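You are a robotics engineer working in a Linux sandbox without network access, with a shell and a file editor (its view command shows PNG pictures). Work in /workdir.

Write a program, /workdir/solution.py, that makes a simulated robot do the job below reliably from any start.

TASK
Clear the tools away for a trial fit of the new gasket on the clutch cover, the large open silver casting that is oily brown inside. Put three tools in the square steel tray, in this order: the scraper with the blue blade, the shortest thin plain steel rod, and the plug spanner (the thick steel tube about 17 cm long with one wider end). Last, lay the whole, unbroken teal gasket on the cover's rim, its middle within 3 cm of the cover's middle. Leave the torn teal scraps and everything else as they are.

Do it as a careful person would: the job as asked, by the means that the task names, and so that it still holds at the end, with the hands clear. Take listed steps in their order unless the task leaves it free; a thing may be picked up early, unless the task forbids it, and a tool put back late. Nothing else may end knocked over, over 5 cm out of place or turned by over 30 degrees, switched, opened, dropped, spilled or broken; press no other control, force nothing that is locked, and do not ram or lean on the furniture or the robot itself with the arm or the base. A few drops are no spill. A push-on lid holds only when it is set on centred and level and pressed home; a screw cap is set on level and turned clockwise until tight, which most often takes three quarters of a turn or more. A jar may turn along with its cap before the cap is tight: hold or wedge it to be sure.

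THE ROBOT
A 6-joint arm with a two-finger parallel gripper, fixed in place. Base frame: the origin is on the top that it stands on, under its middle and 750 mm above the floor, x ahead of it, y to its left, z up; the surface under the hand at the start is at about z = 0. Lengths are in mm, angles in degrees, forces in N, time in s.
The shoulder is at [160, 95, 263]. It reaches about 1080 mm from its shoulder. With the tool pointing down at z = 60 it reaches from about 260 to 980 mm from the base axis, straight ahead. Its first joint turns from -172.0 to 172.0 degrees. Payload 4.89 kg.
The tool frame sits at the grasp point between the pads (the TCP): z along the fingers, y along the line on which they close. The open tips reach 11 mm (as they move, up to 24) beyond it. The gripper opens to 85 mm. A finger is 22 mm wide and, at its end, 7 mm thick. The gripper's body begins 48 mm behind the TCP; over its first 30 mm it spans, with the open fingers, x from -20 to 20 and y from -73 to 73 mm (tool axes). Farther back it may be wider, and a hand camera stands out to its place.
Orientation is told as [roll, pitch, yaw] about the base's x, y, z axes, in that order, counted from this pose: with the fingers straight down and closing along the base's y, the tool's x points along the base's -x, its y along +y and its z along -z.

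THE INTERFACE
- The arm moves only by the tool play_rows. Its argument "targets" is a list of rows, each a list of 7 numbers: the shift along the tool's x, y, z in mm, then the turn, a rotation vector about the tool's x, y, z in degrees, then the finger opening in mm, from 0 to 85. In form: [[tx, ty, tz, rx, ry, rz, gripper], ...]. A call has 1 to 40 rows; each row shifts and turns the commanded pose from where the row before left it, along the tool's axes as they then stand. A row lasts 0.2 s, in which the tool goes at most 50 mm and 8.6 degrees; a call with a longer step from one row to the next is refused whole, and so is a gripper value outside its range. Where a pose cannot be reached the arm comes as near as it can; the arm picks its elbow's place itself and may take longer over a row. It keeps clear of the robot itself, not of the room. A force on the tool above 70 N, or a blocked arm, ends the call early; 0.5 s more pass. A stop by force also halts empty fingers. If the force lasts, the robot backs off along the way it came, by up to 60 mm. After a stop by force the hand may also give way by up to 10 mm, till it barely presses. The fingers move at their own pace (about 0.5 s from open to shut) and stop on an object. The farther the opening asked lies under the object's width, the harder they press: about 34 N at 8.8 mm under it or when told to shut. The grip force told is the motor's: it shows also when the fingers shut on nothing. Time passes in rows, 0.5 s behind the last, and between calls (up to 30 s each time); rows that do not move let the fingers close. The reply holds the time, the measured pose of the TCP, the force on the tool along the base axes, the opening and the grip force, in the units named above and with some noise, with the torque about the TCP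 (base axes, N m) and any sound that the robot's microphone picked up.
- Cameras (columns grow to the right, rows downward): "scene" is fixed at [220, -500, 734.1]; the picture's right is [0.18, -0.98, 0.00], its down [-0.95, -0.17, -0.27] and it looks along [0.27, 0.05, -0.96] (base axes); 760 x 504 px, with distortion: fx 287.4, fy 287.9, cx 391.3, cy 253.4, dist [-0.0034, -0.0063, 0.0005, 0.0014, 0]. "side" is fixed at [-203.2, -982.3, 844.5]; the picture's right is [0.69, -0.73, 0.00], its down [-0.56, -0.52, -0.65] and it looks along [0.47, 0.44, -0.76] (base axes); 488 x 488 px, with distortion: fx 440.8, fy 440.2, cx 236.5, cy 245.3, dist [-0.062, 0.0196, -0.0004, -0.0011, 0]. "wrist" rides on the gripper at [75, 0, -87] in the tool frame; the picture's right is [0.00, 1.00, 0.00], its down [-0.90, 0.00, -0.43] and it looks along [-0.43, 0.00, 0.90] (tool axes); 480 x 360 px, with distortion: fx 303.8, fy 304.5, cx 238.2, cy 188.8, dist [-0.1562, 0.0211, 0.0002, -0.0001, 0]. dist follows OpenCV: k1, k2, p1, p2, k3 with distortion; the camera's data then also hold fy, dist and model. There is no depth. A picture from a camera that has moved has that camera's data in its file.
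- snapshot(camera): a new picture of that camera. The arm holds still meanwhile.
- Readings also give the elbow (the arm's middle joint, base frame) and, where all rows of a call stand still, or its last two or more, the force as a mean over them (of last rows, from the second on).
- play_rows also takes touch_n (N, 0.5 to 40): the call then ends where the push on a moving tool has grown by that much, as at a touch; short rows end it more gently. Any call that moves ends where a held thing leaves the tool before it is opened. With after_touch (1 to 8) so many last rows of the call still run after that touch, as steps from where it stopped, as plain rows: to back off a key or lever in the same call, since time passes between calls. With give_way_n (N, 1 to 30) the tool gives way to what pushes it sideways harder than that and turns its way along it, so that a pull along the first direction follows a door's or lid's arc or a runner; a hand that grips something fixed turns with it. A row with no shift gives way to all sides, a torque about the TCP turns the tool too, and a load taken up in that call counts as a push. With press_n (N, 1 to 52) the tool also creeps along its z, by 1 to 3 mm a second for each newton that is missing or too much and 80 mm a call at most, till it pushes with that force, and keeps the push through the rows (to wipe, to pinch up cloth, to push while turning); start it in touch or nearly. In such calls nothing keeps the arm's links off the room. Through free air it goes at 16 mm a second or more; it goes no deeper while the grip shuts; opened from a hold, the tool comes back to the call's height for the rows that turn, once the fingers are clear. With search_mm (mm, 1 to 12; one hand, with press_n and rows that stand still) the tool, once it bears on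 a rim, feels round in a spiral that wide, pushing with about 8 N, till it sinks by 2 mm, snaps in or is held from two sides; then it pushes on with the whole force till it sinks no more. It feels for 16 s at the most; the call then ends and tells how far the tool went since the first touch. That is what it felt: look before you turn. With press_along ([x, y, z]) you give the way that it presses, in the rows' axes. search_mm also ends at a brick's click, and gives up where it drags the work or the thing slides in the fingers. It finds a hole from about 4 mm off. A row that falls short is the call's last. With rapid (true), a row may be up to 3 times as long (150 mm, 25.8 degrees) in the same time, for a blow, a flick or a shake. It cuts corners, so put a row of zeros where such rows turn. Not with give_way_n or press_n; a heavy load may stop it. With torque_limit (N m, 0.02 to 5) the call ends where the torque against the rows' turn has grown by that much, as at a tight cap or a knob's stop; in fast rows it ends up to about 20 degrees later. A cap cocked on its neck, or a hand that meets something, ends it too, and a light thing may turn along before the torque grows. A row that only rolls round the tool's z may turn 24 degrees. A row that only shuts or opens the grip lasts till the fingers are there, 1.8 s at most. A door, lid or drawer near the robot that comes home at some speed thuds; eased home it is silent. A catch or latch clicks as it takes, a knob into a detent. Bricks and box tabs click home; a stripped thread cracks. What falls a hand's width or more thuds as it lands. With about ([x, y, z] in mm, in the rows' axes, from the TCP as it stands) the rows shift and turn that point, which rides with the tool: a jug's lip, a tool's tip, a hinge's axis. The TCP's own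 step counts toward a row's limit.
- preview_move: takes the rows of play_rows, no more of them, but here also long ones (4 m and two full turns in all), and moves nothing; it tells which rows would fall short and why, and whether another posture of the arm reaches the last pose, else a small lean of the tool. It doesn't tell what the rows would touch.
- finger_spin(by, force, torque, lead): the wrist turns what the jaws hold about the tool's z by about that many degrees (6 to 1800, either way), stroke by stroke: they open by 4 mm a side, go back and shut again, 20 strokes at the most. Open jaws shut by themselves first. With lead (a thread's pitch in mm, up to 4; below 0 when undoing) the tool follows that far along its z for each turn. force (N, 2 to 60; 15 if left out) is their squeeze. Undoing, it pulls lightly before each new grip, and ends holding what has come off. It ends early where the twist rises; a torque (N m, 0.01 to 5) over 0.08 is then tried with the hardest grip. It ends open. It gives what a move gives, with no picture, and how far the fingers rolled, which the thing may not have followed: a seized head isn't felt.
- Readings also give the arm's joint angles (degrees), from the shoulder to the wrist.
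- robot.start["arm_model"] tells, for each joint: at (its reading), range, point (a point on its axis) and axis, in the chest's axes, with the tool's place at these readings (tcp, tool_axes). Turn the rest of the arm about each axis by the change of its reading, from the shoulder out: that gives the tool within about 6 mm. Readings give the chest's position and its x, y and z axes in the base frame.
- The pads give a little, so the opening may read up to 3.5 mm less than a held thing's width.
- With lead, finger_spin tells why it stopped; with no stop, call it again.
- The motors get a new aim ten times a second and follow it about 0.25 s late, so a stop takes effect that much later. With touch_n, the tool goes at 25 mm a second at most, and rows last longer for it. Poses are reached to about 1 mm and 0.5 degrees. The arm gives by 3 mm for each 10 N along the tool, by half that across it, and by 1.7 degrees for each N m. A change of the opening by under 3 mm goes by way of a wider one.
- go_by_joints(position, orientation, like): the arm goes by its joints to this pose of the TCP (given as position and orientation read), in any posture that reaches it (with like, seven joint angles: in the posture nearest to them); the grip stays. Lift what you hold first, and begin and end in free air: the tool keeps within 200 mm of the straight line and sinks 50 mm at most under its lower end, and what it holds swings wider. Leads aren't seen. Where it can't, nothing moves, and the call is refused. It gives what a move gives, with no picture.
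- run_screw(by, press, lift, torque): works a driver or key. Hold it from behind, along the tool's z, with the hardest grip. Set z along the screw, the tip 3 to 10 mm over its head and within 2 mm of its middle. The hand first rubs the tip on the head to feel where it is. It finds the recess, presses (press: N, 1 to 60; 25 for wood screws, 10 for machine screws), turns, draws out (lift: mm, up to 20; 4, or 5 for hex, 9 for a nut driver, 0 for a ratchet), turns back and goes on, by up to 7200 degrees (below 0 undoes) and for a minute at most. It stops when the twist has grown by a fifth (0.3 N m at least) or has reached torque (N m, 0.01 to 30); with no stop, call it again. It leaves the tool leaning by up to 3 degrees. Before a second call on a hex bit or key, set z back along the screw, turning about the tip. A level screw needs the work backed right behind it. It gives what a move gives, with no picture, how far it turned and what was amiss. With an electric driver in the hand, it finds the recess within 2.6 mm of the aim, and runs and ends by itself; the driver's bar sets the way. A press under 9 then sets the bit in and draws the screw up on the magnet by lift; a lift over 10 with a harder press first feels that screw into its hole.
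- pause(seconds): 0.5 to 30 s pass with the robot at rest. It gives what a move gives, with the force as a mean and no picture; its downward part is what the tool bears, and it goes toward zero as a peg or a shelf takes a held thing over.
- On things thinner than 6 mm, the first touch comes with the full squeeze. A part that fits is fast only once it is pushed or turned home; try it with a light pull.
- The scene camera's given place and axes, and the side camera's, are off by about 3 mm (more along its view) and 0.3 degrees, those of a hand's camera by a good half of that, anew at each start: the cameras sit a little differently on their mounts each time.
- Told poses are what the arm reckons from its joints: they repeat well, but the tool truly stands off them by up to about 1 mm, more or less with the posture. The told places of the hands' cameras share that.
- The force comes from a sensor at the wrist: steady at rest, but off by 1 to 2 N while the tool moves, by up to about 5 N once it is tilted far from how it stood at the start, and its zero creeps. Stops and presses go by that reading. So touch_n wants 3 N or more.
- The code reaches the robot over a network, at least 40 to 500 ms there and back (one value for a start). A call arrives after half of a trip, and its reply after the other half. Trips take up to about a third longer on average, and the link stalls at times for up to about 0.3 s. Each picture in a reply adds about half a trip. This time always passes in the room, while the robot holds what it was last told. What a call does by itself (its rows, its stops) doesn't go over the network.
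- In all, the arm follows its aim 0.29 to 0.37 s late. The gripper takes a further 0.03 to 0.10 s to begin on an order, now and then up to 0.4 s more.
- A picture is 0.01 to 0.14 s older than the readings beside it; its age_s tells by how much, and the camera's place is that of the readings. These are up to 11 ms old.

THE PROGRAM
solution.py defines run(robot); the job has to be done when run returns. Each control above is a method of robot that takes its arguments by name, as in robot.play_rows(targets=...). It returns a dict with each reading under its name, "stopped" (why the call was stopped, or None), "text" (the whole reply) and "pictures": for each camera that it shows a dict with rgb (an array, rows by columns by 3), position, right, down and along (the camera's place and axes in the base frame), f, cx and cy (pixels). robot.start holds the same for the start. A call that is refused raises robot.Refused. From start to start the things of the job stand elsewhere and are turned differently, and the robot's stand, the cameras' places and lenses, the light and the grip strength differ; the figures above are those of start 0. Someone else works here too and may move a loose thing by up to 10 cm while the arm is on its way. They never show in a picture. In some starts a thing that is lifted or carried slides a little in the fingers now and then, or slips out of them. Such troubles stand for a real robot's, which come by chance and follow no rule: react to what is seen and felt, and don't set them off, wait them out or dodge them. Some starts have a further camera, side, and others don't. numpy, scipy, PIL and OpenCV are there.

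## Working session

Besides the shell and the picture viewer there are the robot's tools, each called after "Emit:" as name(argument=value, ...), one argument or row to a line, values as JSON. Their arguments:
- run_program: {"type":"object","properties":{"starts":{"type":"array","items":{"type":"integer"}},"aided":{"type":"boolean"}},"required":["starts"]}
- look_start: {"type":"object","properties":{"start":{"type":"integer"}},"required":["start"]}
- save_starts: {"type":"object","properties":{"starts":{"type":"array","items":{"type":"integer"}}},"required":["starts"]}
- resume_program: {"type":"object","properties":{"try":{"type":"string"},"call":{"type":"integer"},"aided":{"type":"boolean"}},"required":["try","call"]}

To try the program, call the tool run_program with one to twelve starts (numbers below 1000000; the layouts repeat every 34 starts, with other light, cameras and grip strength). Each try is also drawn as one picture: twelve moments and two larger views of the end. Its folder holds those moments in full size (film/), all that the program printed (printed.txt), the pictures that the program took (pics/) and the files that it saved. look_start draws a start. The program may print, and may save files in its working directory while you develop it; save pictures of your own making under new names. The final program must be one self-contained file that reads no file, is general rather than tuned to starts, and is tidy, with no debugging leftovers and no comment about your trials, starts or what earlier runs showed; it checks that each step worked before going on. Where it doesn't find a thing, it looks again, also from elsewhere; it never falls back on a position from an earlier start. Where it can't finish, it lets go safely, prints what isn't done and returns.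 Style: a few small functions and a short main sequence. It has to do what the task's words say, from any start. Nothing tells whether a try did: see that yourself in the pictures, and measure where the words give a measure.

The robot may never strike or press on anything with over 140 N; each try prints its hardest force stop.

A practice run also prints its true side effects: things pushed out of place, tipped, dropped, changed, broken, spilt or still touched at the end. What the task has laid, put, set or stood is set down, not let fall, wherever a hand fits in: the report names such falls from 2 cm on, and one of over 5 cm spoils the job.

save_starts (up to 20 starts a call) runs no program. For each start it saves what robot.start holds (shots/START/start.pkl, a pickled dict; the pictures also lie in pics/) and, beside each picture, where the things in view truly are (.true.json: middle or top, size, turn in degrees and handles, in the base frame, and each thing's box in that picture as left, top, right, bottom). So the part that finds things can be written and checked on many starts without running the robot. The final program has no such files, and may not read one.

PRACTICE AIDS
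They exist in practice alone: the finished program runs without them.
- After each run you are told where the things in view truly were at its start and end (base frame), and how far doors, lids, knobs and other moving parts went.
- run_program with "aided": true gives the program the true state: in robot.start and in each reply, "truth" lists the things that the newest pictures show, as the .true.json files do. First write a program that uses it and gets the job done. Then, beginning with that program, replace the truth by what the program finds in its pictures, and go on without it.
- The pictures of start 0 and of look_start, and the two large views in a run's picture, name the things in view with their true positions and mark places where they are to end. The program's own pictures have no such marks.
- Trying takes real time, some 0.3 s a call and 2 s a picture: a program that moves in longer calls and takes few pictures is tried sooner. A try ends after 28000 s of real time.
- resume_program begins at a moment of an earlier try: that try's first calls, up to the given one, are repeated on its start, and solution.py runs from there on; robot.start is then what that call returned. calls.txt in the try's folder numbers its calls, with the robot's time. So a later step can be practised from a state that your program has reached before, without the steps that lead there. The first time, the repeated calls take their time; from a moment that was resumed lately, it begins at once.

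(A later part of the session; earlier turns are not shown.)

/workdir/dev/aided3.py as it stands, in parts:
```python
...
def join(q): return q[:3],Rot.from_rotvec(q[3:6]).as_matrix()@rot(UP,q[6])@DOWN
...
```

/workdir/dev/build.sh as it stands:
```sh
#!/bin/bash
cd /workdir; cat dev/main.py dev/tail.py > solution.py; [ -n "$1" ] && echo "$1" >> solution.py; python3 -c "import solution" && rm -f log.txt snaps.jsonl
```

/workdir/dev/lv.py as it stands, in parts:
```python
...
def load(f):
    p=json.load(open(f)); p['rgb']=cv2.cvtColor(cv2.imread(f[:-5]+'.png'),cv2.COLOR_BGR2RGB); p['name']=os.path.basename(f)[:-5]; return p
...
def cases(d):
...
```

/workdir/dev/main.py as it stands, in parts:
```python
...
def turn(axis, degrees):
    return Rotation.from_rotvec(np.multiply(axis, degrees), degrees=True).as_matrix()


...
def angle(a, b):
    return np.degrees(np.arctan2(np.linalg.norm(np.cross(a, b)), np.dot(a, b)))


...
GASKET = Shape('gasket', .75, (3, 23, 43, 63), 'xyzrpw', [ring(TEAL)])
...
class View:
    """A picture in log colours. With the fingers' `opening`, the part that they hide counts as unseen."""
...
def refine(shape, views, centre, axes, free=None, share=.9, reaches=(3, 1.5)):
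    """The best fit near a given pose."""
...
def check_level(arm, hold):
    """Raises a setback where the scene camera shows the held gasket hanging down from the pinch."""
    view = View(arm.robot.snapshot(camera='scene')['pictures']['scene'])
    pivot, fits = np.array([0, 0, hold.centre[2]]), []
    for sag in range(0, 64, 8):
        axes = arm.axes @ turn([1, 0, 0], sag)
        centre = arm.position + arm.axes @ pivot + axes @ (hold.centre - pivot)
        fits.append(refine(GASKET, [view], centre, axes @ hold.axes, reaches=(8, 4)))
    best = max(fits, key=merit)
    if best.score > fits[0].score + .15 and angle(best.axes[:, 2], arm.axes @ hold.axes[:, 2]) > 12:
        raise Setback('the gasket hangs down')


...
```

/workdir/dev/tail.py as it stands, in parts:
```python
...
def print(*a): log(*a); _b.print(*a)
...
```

```bash
cd /workdir; cat > dev/lv2.py <<'E'
from lv import *
def one(d):
    out=[]; rng=np.random.default_rng(0)
    for p,pos0,R0,hold,k in cases(d):
        res=[]
        for t in range(4):
            pos=pos0+rng.normal(0,1.5,3); R=R0@turn(rng.normal(0,.5,3),1)
            view=View(p); pivot,poses=np.array([0,0,hold.centre[2]]),[]
            for sag in range(0,64,8):
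                axes=R@turn([1,0,0],sag); poses.append((pos+R@pivot+axes@(hold.centre-pivot),axes@hold.axes))
            fits=[refine(GASKET,[view],*q,reaches=(8,4)) for q in poses]
            lev=refine(GASKET,[view],*poses[0],'xyzw',reaches=(8,4))
            b=max(fits,key=merit); ang=angle(b.axes[:,2],R@hold.axes[:,2])
            res.append((fits[0].score,lev.score,b.score,ang))
        out.append((d[-12:],p['name'][:3],k,res))
    return out
if __name__=='__main__':
    import pickle
    D=[d for a in sys.argv[1:] for d in sorted(glob.glob('/workdir/runs/%s*'%a)) if os.path.isdir(d+'/pics')]
    R=sum(Pool(3).map(one,D),[]); pickle.dump(R,open('/workdir/dev/lv2.pkl','wb')); print(len(R))
    for d,n,k,res in R:
        if any(b>min(l0,l)+.08 and a>12 for l0,l,b,a in res): print(d,n,k,' | '.join('%.2f %.2f %.2f %2.0f'%r for r in res))
E
cd dev; time python3 lv2.py 021 019 015 014 013 2>&1 | tail -50
```

```text
62
021_start222 141 1 0.44 0.25 0.82 17 | 0.44 0.24 0.82 17 | 0.44 0.23 0.82 17 | 0.43 0.26 0.81 16
021_start222 164 1 0.44 0.27 0.81 19 | 0.45 0.26 0.81 17 | 0.45 0.24 0.80 17 | 0.45 0.25 0.80 17
021_start228 141 1 0.43 0.26 0.43 16 | 0.38 0.28 0.40 12 | 0.43 0.26 0.43  8 | 0.43 0.29 0.43 17
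021_start228 143 2 0.35 0.25 0.35  5 | 0.31 0.30 0.39  8 | 0.36 0.26 0.36  4 | 0.40 0.30 0.49 16
021_start234 141 1 0.30 0.28 0.81 20 | 0.30 0.28 0.45 24 | 0.33 0.22 0.81 21 | 0.27 0.27 0.81 20
/015_start48 130 1 0.37 0.29 0.84 21 | 0.34 0.30 0.85 21 | 0.37 0.34 0.84 21 | 0.34 0.30 0.84 21
/015_start48 132 2 0.22 0.26 0.68 22 | 0.22 0.25 0.67 21 | 0.17 0.25 0.68 21 | 0.21 0.21 0.67 21
real	1m35.714s
user	3m0.584s
sys	0m1.447s
```

```bash
cd /workdir; python3 - <<'E'
import pickle
R=pickle.load(open('dev/lv2.pkl','rb'))
for d,n,k,res in R:
    old=sum(b>l0+.15 and a>12 for l0,l,b,a in res); new=sum(b>.55 and a>12 for l0,l,b,a in res); both=sum(b>max(.55,l+.15) and a>12 for l0,l,b,a in res)
    if old or new or both: print(d,n,k,old,new,both)
print('highest tilted score among the rest',max(b for d,n,k,res in R for l0,l,b,a in res if a>12 and (d[-3:],n) not in {('222','141'),('222','164'),('234','141'),('t48','130'),('t48','132')}))
E
```

```text
021_start222 141 1 4 4 4
021_start222 164 1 4 4 4
021_start234 141 1 4 3 3
/015_start48 130 1 4 4 4
/015_start48 132 2 4 4 4
highest tilted score among the rest 0.49279834697028807
```

```bash
cd /workdir; cp dev/main.py dev/main_v21.py; python3 - <<'E'
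s=open('dev/main.py').read()
old="""    for sag in range(0, 64, 8):
"""
assert old in s
s=s.replace(old,"""    for sag in range(0, 64, 4):
""")
old="""    if best.score > fits[0].score + .15 and angle(best.axes[:, 2], arm.axes @ hold.axes[:, 2]) > 12:
"""
assert old in s
s=s.replace(old,"""    if best.score > .56 and angle(best.axes[:, 2], arm.axes @ hold.axes[:, 2]) > 12:
""")
open('dev/main.py','w').write(s)
E
cd dev; sed -i 's/range(0,64,8)/range(0,64,4)/' lv2.py; time python3 lv2.py 021 019 015 2>&1 | tail -12; python3 - <<'E'
import pickle
R=pickle.load(open('lv2.pkl','rb'))
for d,n,k,res in R:
    new=sum(b>.56 and a>12 for l0,l,b,a in res)
    if new: print(d,n,k,new)
print(sorted(round(b,2) for d,n,k,res in R for l0,l,b,a in res if a>12 and (d[-3:],n) not in {('222','141'),('222','164'),('234','141'),('t48','130'),('t48','132')})[-8:])
E
```

```text
60
021_start222 141 1 0.44 0.25 0.82 17 | 0.44 0.24 0.82 17 | 0.44 0.23 0.82 17 | 0.43 0.26 0.82 16
021_start222 164 1 0.44 0.27 0.81 19 | 0.45 0.26 0.81 17 | 0.45 0.24 0.80 17 | 0.45 0.25 0.81 17
021_start228 141 1 0.43 0.26 0.43 22 | 0.38 0.28 0.43 23 | 0.43 0.26 0.43  8 | 0.43 0.29 0.43  7
021_start228 143 2 0.35 0.25 0.49 15 | 0.31 0.30 0.40  9 | 0.36 0.26 0.49 14 | 0.40 0.30 0.49 16
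021_start234 141 1 0.30 0.28 0.81 20 | 0.30 0.28 0.81 21 | 0.33 0.22 0.81 21 | 0.27 0.27 0.81 20
/015_start48 130 1 0.37 0.29 0.85 21 | 0.34 0.30 0.85 21 | 0.37 0.34 0.84 21 | 0.34 0.30 0.84 20
/015_start48 132 2 0.22 0.26 0.68 22 | 0.22 0.25 0.67 21 | 0.17 0.25 0.68 21 | 0.21 0.21 0.67 21
021_start222 141 1 4
021_start222 164 1 4
021_start234 141 1 4
/015_start48 130 1 4
/015_start48 132 2 4
[np.float64(0.46), np.float64(0.46), np.float64(0.48), np.float64(0.49), np.float64(0.49), np.float64(0.49), np.float64(0.49), np.float64(0.49)]
real	2m33.592s
user	4m50.882s
sys	0m1.053s
```

```bash
cd /workdir; dev/build.sh "def check_level(arm,hold): arm.robot.snapshot(camera='scene'); log('  gasket tilt',_T['new cover gasket'].get('tilt'))"; tail -1 solution.py
```

```text
def check_level(arm,hold): arm.robot.snapshot(camera='scene'); log('  gasket tilt',_T['new cover gasket'].get('tilt'))
```

Emit:
run_program(
  starts=[222,234,48],
  aided=true,
)

```text
start 222: the program ran to its end; ended at 257 s after 124 calls; force stops 0; side effects: none; picture: runs/022_start222/film.png
truly, at the start (base frame, mm): blue plastic scraper middle [451.0, -229.0, 73.0], turned -45.0 degrees; steel soaking tray middle [299.0, -947.0, 20.0], turned -114.0 degrees; short steel bar middle [506.0, -165.0, 24.0], turned -49.0 degrees; long plug spanner middle [632.0, -521.0, 10.0], turned -45.0 degrees; new cover gasket middle [123.0, -493.0, 43.0], turned -45.0 degrees; clutch cover middle [489.0, -182.0, 31.0], turned -45.0 degrees; rubber mallet middle [127.0, -481.0, 29.0], turned -45.0 degrees; small nut middle [326.0, -533.0, 3.0], turned -35.0 degrees; clutch hub middle [471.0, -378.0, 16.0], turned -45.0 degrees; gasket scrap middle [274.0, -207.0, 1.0], turned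 -45.0 degrees; socket extension bar middle [453.0, -603.0, 13.0], turned -45.0 degrees; rear brake pedal middle [691.0, -282.0, 264.0], turned to -0.0 degrees (shut 0.0, open 11.0); used clutch spring middle [542.0, -698.0, 20.0], turned -45.0 degrees
truly, at the end (base frame, mm): blue plastic scraper middle [292.0, -945.0, 15.0], turned -67.0 degrees; steel soaking tray middle [299.0, -947.0, 20.0], turned -114.0 degrees; short steel bar middle [331.0, -937.0, 9.0], turned -96.0 degrees; long plug spanner middle [322.0, -962.0, 24.0], turned -49.0 degrees; new cover gasket middle [501.0, -182.0, 63.0], turned -44.0 degrees; clutch cover middle [489.0, -182.0, 31.0], turned -45.0 degrees; folding footrest middle [639.0, -158.0, 303.0], turned to -0.0 degrees (shut 0.0, open 80.0); rear brake pedal middle [691.0, -282.0, 264.0], turned to -0.0 degrees (shut 0.0, open 11.0); clutch release lever middle [476.0, -50.0, 31.0], turned to -0.0 degrees (shut 0.0, open 35.0); gasket scrap middle [274.0, -207.0, 1.0], turned -45.0 degrees; black breather cover middle [292.0, -64.0, 10.0], turned -45.0 degrees; clutch hub middle [471.0, -378.0, 16.0], turned -45.0 degrees; torn gasket strip middle [394.0, 29.0, 1.0], turned -45.0 degrees
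truly, parts that move: rear brake pedal turns from 0 (shut) to 11 (open) degrees: -0 at the start, -0 to -0 on the way, -0 at the end; folding footrest turns from 0 (shut) to 80 (open) degrees: -0 at the start, -0 to -0 on the way, -0 at the end; clutch release lever turns from 0 (shut) to 35 (open) degrees: -0 at the start, -0 to -0 on the way, -0 at the end; yellow oil pump gear turns from 0 (shut) to 360 (open) degrees: 0 at the start, 0 to 0 on the way, 0 at the end
Done: put the scraper in the tray
Done: put the short rod in the tray
Done: put the plug spanner in the tray
Done: lay the gasket on the cover

start 234: the program ran to its end; ended at 287 s after 124 calls; force stops 0; side effects: none; picture: runs/022_start234/film.png
truly, at the start (base frame, mm): blue plastic scraper middle [451.0, -229.0, 73.0], turned -45.0 degrees; steel soaking tray middle [319.0, -911.0, 20.0], turned -96.0 degrees; short steel bar middle [507.0, -164.0, 24.0], turned -49.0 degrees; long plug spanner middle [632.0, -521.0, 10.0], turned -45.0 degrees; new cover gasket middle [124.0, -493.0, 43.0], turned -45.0 degrees; clutch cover middle [489.0, -182.0, 31.0], turned -45.0 degrees; rubber mallet middle [127.0, -481.0, 29.0], turned -45.0 degrees; small nut middle [326.0, -533.0, 3.0], turned -35.0 degrees; gasket scrap middle [274.0, -207.0, 1.0], turned -45.0 degrees
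truly, at the end (base frame, mm): blue plastic scraper middle [311.0, -911.0, 15.0], turned -49.0 degrees; steel soaking tray middle [319.0, -911.0, 20.0], turned -96.0 degrees; short steel bar middle [343.0, -888.0, 9.0], turned -78.0 degrees; long plug spanner middle [344.0, -920.0, 23.0], turned -36.0 degrees; new cover gasket middle [500.0, -176.0, 63.0], turned -45.0 degrees; clutch cover middle [489.0, -182.0, 31.0], turned -45.0 degrees; folding footrest middle [639.0, -157.0, 303.0], turned to -0.0 degrees (shut 0.0, open 80.0); rear brake pedal middle [691.0, -282.0, 264.0], turned to -0.0 degrees (shut 0.0, open 11.0); clutch release lever middle [476.0, -50.0, 31.0], turned to -0.0 degrees (shut 0.0, open 35.0); gasket scrap middle [274.0, -207.0, 1.0], turned -45.0 degrees; black breather cover middle [292.0, -63.0, 10.0], turned -45.0 degrees; clutch hub middle [471.0, -377.0, 16.0], turned -45.0 degrees; torn gasket strip middle [394.0, 29.0, 1.0], turned -45.0 degrees
truly, parts that move: folding footrest turns from 0 (shut) to 80 (open) degrees: -0 at the start, -0 to -0 on the way, -0 at the end; clutch release lever turns from 0 (shut) to 35 (open) degrees: -0 at the start, -0 to -0 on the way, -0 at the end; rear brake pedal turns from 0 (shut) to 11 (open) degrees: -0 at the start, -0 to -0 on the way, -0 at the end
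Done: put the scraper in the tray
Done: put the short rod in the tray
Done: put the plug spanner in the tray
Done: lay the gasket on the cover

start 48: the program ran to its end; ended at 312 s after 124 calls; force stops 0; side effects: none; picture: runs/022_start48/film.png
truly, at the start (base frame, mm): blue plastic scraper middle [416.0, -264.0, 73.0], turned -45.0 degrees; steel soaking tray middle [335.0, -924.0, 20.0], turned -42.0 degrees; short steel bar middle [471.0, -200.0, 24.0], turned -49.0 degrees; long plug spanner middle [597.0, -556.0, 10.0], turned -45.0 degrees; new cover gasket middle [88.0, -528.0, 43.0], turned -45.0 degrees; clutch cover middle [454.0, -218.0, 31.0], turned -45.0 degrees; folding footrest middle [604.0, -193.0, 303.0], turned to -0.0 degrees (shut 0.0, open 80.0); gasket scrap middle [239.0, -242.0, 1.0], turned -45.0 degrees; clutch hub middle [436.0, -413.0, 16.0], turned -45.0 degrees; rear brake pedal middle [656.0, -317.0, 264.0], turned to -0.0 degrees (shut 0.0, open 11.0); clutch release lever middle [440.0, -85.0, 31.0], turned to -0.0 degrees (shut 0.0, open 35.0); black breather cover middle [256.0, -99.0, 10.0], turned -45.0 degrees; small nut middle [291.0, -568.0, 3.0], turned -35.0 degrees; torn gasket strip middle [359.0, -7.0, 1.0], turned -45.0 degrees; T-handle socket wrench middle [575.0, -514.0, 7.0], turned -45.0 degrees; rubber mallet middle [92.0, -516.0, 29.0], turned -45.0 degrees
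truly, at the end (base frame, mm): blue plastic scraper middle [338.0, -916.0, 15.0], turned -89.0 degrees; steel soaking tray middle [335.0, -923.0, 20.0], turned -42.0 degrees; short steel bar middle [300.0, -922.0, 9.0], turned -114.0 degrees; long plug spanner middle [320.0, -945.0, 26.0], turned 91.0 degrees; new cover gasket middle [464.0, -213.0, 63.0], turned -45.0 degrees; clutch cover middle [454.0, -217.0, 31.0], turned -45.0 degrees; folding footrest middle [604.0, -193.0, 303.0], turned to -0.0 degrees (shut 0.0, open 80.0); rear brake pedal middle [656.0, -317.0, 264.0], turned to -0.0 degrees (shut 0.0, open 11.0); clutch release lever middle [440.0, -85.0, 31.0], turned to -0.0 degrees (shut 0.0, open 35.0); gasket scrap middle [239.0, -242.0, 1.0], turned -45.0 degrees; black breather cover middle [256.0, -99.0, 10.0], turned -45.0 degrees; clutch hub middle [436.0, -413.0, 16.0], turned -45.0 degrees; torn gasket strip middle [359.0, -7.0, 1.0], turned -45.0 degrees
truly, parts that move: folding footrest turns from 0 (shut) to 80 (open) degrees: -0 at the start, -0 to -0 on the way, -0 at the end; rear brake pedal turns from 0 (shut) to 11 (open) degrees: -0 at the start, -0 to -0 on the way, -0 at the end; clutch release lever turns from 0 (shut) to 35 (open) degrees: -0 at the start, -0 to -0 on the way, -0 at the end; rear wheel turns from 0 (shut) to 360 (open) degrees: 0 at the start, 0 to 0 on the way, 0 at the end
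Done: put the scraper in the tray
Done: put the short rod in the tray
Done: put the plug spanner in the tray
Done: lay the gasket on the cover
```

```bash
cd /workdir; cp dev/main.py solution.py; for s in 222 234 48; do echo $s; grep -A7 "pinch" runs/022_start$s/log.txt | cut -c1-150; done; md5sum solution.py; grep -n "def check_level" -A13 solution.py
```

```text
222
 233.2 #113   pinch (97.5, -52, 68)
 233.2 #114   gasket tilt 10
 239.9 #116   gasket tilt 5
 239.9 #117   confirm clutch cover s0.76 moved 1.0
 248.6 #118   lower gap 10.1 [ 533.5 -285.9   87. ] [-0.2, 0.3, 0.6]
 250.0 #119   fingers 12 -> 12.1 0.0 [-0.4, -0.4, -0.4]
 256.4 #124   stereo gasket s0.90 at [ 501.2 -183.3   60.2] yaw -44.1 tilt 2.4 ERR [ 1.  -0.8 -2.8] -0.1 others [0.33, 0.35, 0.31, 0.32]
 256.4 #124 Done: lay the gasket on the cover
234
 260.2 #113   pinch (97.5, -52, 68)
 260.2 #114   gasket tilt 7
 267.5 #116   gasket tilt 0
 267.5 #117   confirm clutch cover s0.69 moved 1.0
 277.2 #118   lower gap 9.1 [ 532.7 -282.5   86. ] [0.1, -0.3, -0.4]
 278.8 #119   fingers 12 -> 12.0 0.0 [-0.1, -0.5, -0.3]
 286.0 #124   stereo gasket s0.96 at [ 501.1 -177.2   63.7] yaw -45.0 tilt 1.4 ERR [ 1.7 -0.1  0.7] 0.0 others [0.32, 0.31, 0.3, 0.26]
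 286.0 #124 Done: lay the gasket on the cover
48
 281.7 #113   pinch (97.5, -52, 68)
 281.7 #114   gasket tilt 7
 290.2 #116   gasket tilt 0
 290.2 #117   confirm clutch cover s0.73 moved 1.7
 300.5 #118   lower gap 9.5 [ 497.9 -318.2   86.4] [-0.9, 0.6, 1.5]
 302.3 #119   fingers 12 -> 12.0 0.1 [-0.4, -0.2, 0.1]
 310.6 #124   stereo gasket s0.97 at [ 465.  -213.8   63.8] yaw -44.8 tilt 0.5 ERR [1.3 0.1 0.8] 0.2 others [0.34, 0.32, 0.3, 0.25]
 310.6 #124 Done: lay the gasket on the cover
7b3c8d077242ac038b5c0a53d4a14e82  solution.py
722:def check_level(arm, hold):
723-    """Raises a setback where the scene camera shows the held gasket hanging down from the pinch."""
724-    view = View(arm.robot.snapshot(camera='scene')['pictures']['scene'])
725-    pivot, fits = np.array([0, 0, hold.centre[2]]), []
726-    for sag in range(0, 64, 4):
727-        axes = arm.axes @ turn([1, 0, 0], sag)
728-        centre = arm.position + arm.axes @ pivot + axes @ (hold.centre - pivot)
729-        fits.append(refine(GASKET, [view], centre, axes @ hold.axes, reaches=(8, 4)))
730-    best = max(fits, key=merit)
731-    if best.score > .56 and angle(best.axes[:, 2], arm.axes @ hold.axes[:, 2]) > 12:
732-        raise Setback('the gasket hangs down')
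733-
734-
735-def lay_gasket(arm, bench):
```

```bash
cd /workdir; cat runs/015_start48/printed.txt | tail -8; tail -22 runs/015_start48/log.txt | cut -c1-170; python3 - <<'E'
import json,glob
for d in sorted(glob.glob('/workdir/runs/0[12]*_start*')):
    try: S=[json.loads(l) for l in open(d+'/snaps.jsonl')]
    except: continue
    t=[[x.get('tilt') for x in s['truth'] if x['name']=='new cover gasket'] for s in S if s['cam']=='scene']
    if t and max(max(x or [0]) for x in t)>8: print(d[-14:],t)
E
```

```text
Done: put the scraper in the tray
Done: put the short rod in the tray
Done: put the plug spanner in the tray
Setback: the gasket met something above the rim
Done: lay the gasket on the cover
 236.9 #96   stereo gasket s0.97 at [  88.3 -526.9   42.7] yaw -45.2 tilt 7.4 ERR [-0.6  1.  -0.3] -0.2 others [0.33, 0.33, 0.26, 0.22]
 243.1 #98   confirm gasket s0.99 moved 2.3
 248.7 #99   lower gap -0.7 [ 118.1 -630.6   67.4] [-0.2, 0.3, 0.6]
 250.7 #100   fingers 0 -> 6.4 25.6 [0.0, -0.1, 0.4]
 264.3 #105   confirm clutch cover s0.77 moved 1.0
 271.3 #106   lower gap 74.2 [ 496.8 -316.3  151.1] [-1.0, -0.6, 0.0]
 271.3 #106 Setback: the gasket met something above the rim
 285.8 #109   lower gap 2.2 [ 117.8 -631.4   69.6] [0.4, -0.1, 3.9]
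 287.4 #110   fingers 12 -> 12.0 0.0 [0.0, 0.4, 0.3]
 295.4 #112   OFF [-1.6  0.2  2.1] [ 428.7 -148.3  343.3]
 298.1 #115   stereo clutch cover s0.96 at [ 464.9 -210.1   62.5] yaw -44.3 tilt 0.0 ERR [-2.6  1.6  0. ] 0.7 others [0.26, 0.24, 0.24, 0.22]
 306.2 #119   stereo gasket s0.97 at [  87.9 -525.8   42.2] yaw -45.2 tilt 7.4 ERR [-0.2  1.5 -0.8] -0.2 others [0.33, 0.32, 0.27, 0.24]
 312.5 #121   confirm gasket s0.99 moved 2.0
 318.2 #122   lower gap -0.8 [ 117.8 -629.3   66.8] [-0.2, 0.4, 0.4]
 320.2 #123   fingers 0 -> 6.4 26.1 [0.1, 0.3, 0.2]
 333.6 #126   OFF [-1.9  1.6  0.5] [ 498.3 -315.4  226.9]
 333.6 #128   confirm clutch cover s0.79 moved 1.2
 343.9 #129   lower gap 9.9 [ 498.4 -316.9   86.8] [0.2, 0.6, 1.5]
 345.7 #130   fingers 12 -> 12.0 0.1 [0.3, 0.0, -0.1]
 353.9 #135   stereo gasket s0.97 at [ 464.3 -212.8   63.1] yaw -44.1 tilt 1.0 ERR [ 0.8 -0.4  0.1] -0.1 others [0.35, 0.34, 0.32, 0.3]
 353.9 #135 Done: lay the gasket on the cover
 353.9 #135 end cpu 34
uns/010_start2 [[7], [7], [11]]
uns/010_start8 [[7], [7], [11]]
ns/013_start20 [[7], [7], [7], [7], [10], [4]]
ns/015_start48 [[27], [21], [7], [1]]
uns/016_start1 [[7], [13], [1]]
ns/017_start23 [[7], [2], [39], [44], [1], [1], [1], [1]]
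uns/017_start3 [[7], [26], [26], [7], [1]]
ns/018_start10 [[7], [13]]
uns/018_start2 [[7], [15]]
ns/018_start21 [[7], [10], [1]]
s/019_start118 [[10], [3]]
s/019_start133 [[9], [5]]
s/020_start140 [[7], [14], [4], [0]]
s/020_start143 [[7], [12], [17], [1]]
s/020_start147 [[7], [12], [15], [1]]
s/020_start151 [[7], [17], [12], [2]]
s/020_start160 [[7], [15], [14], [1]]
s/022_start222 [[10], [5]]
```

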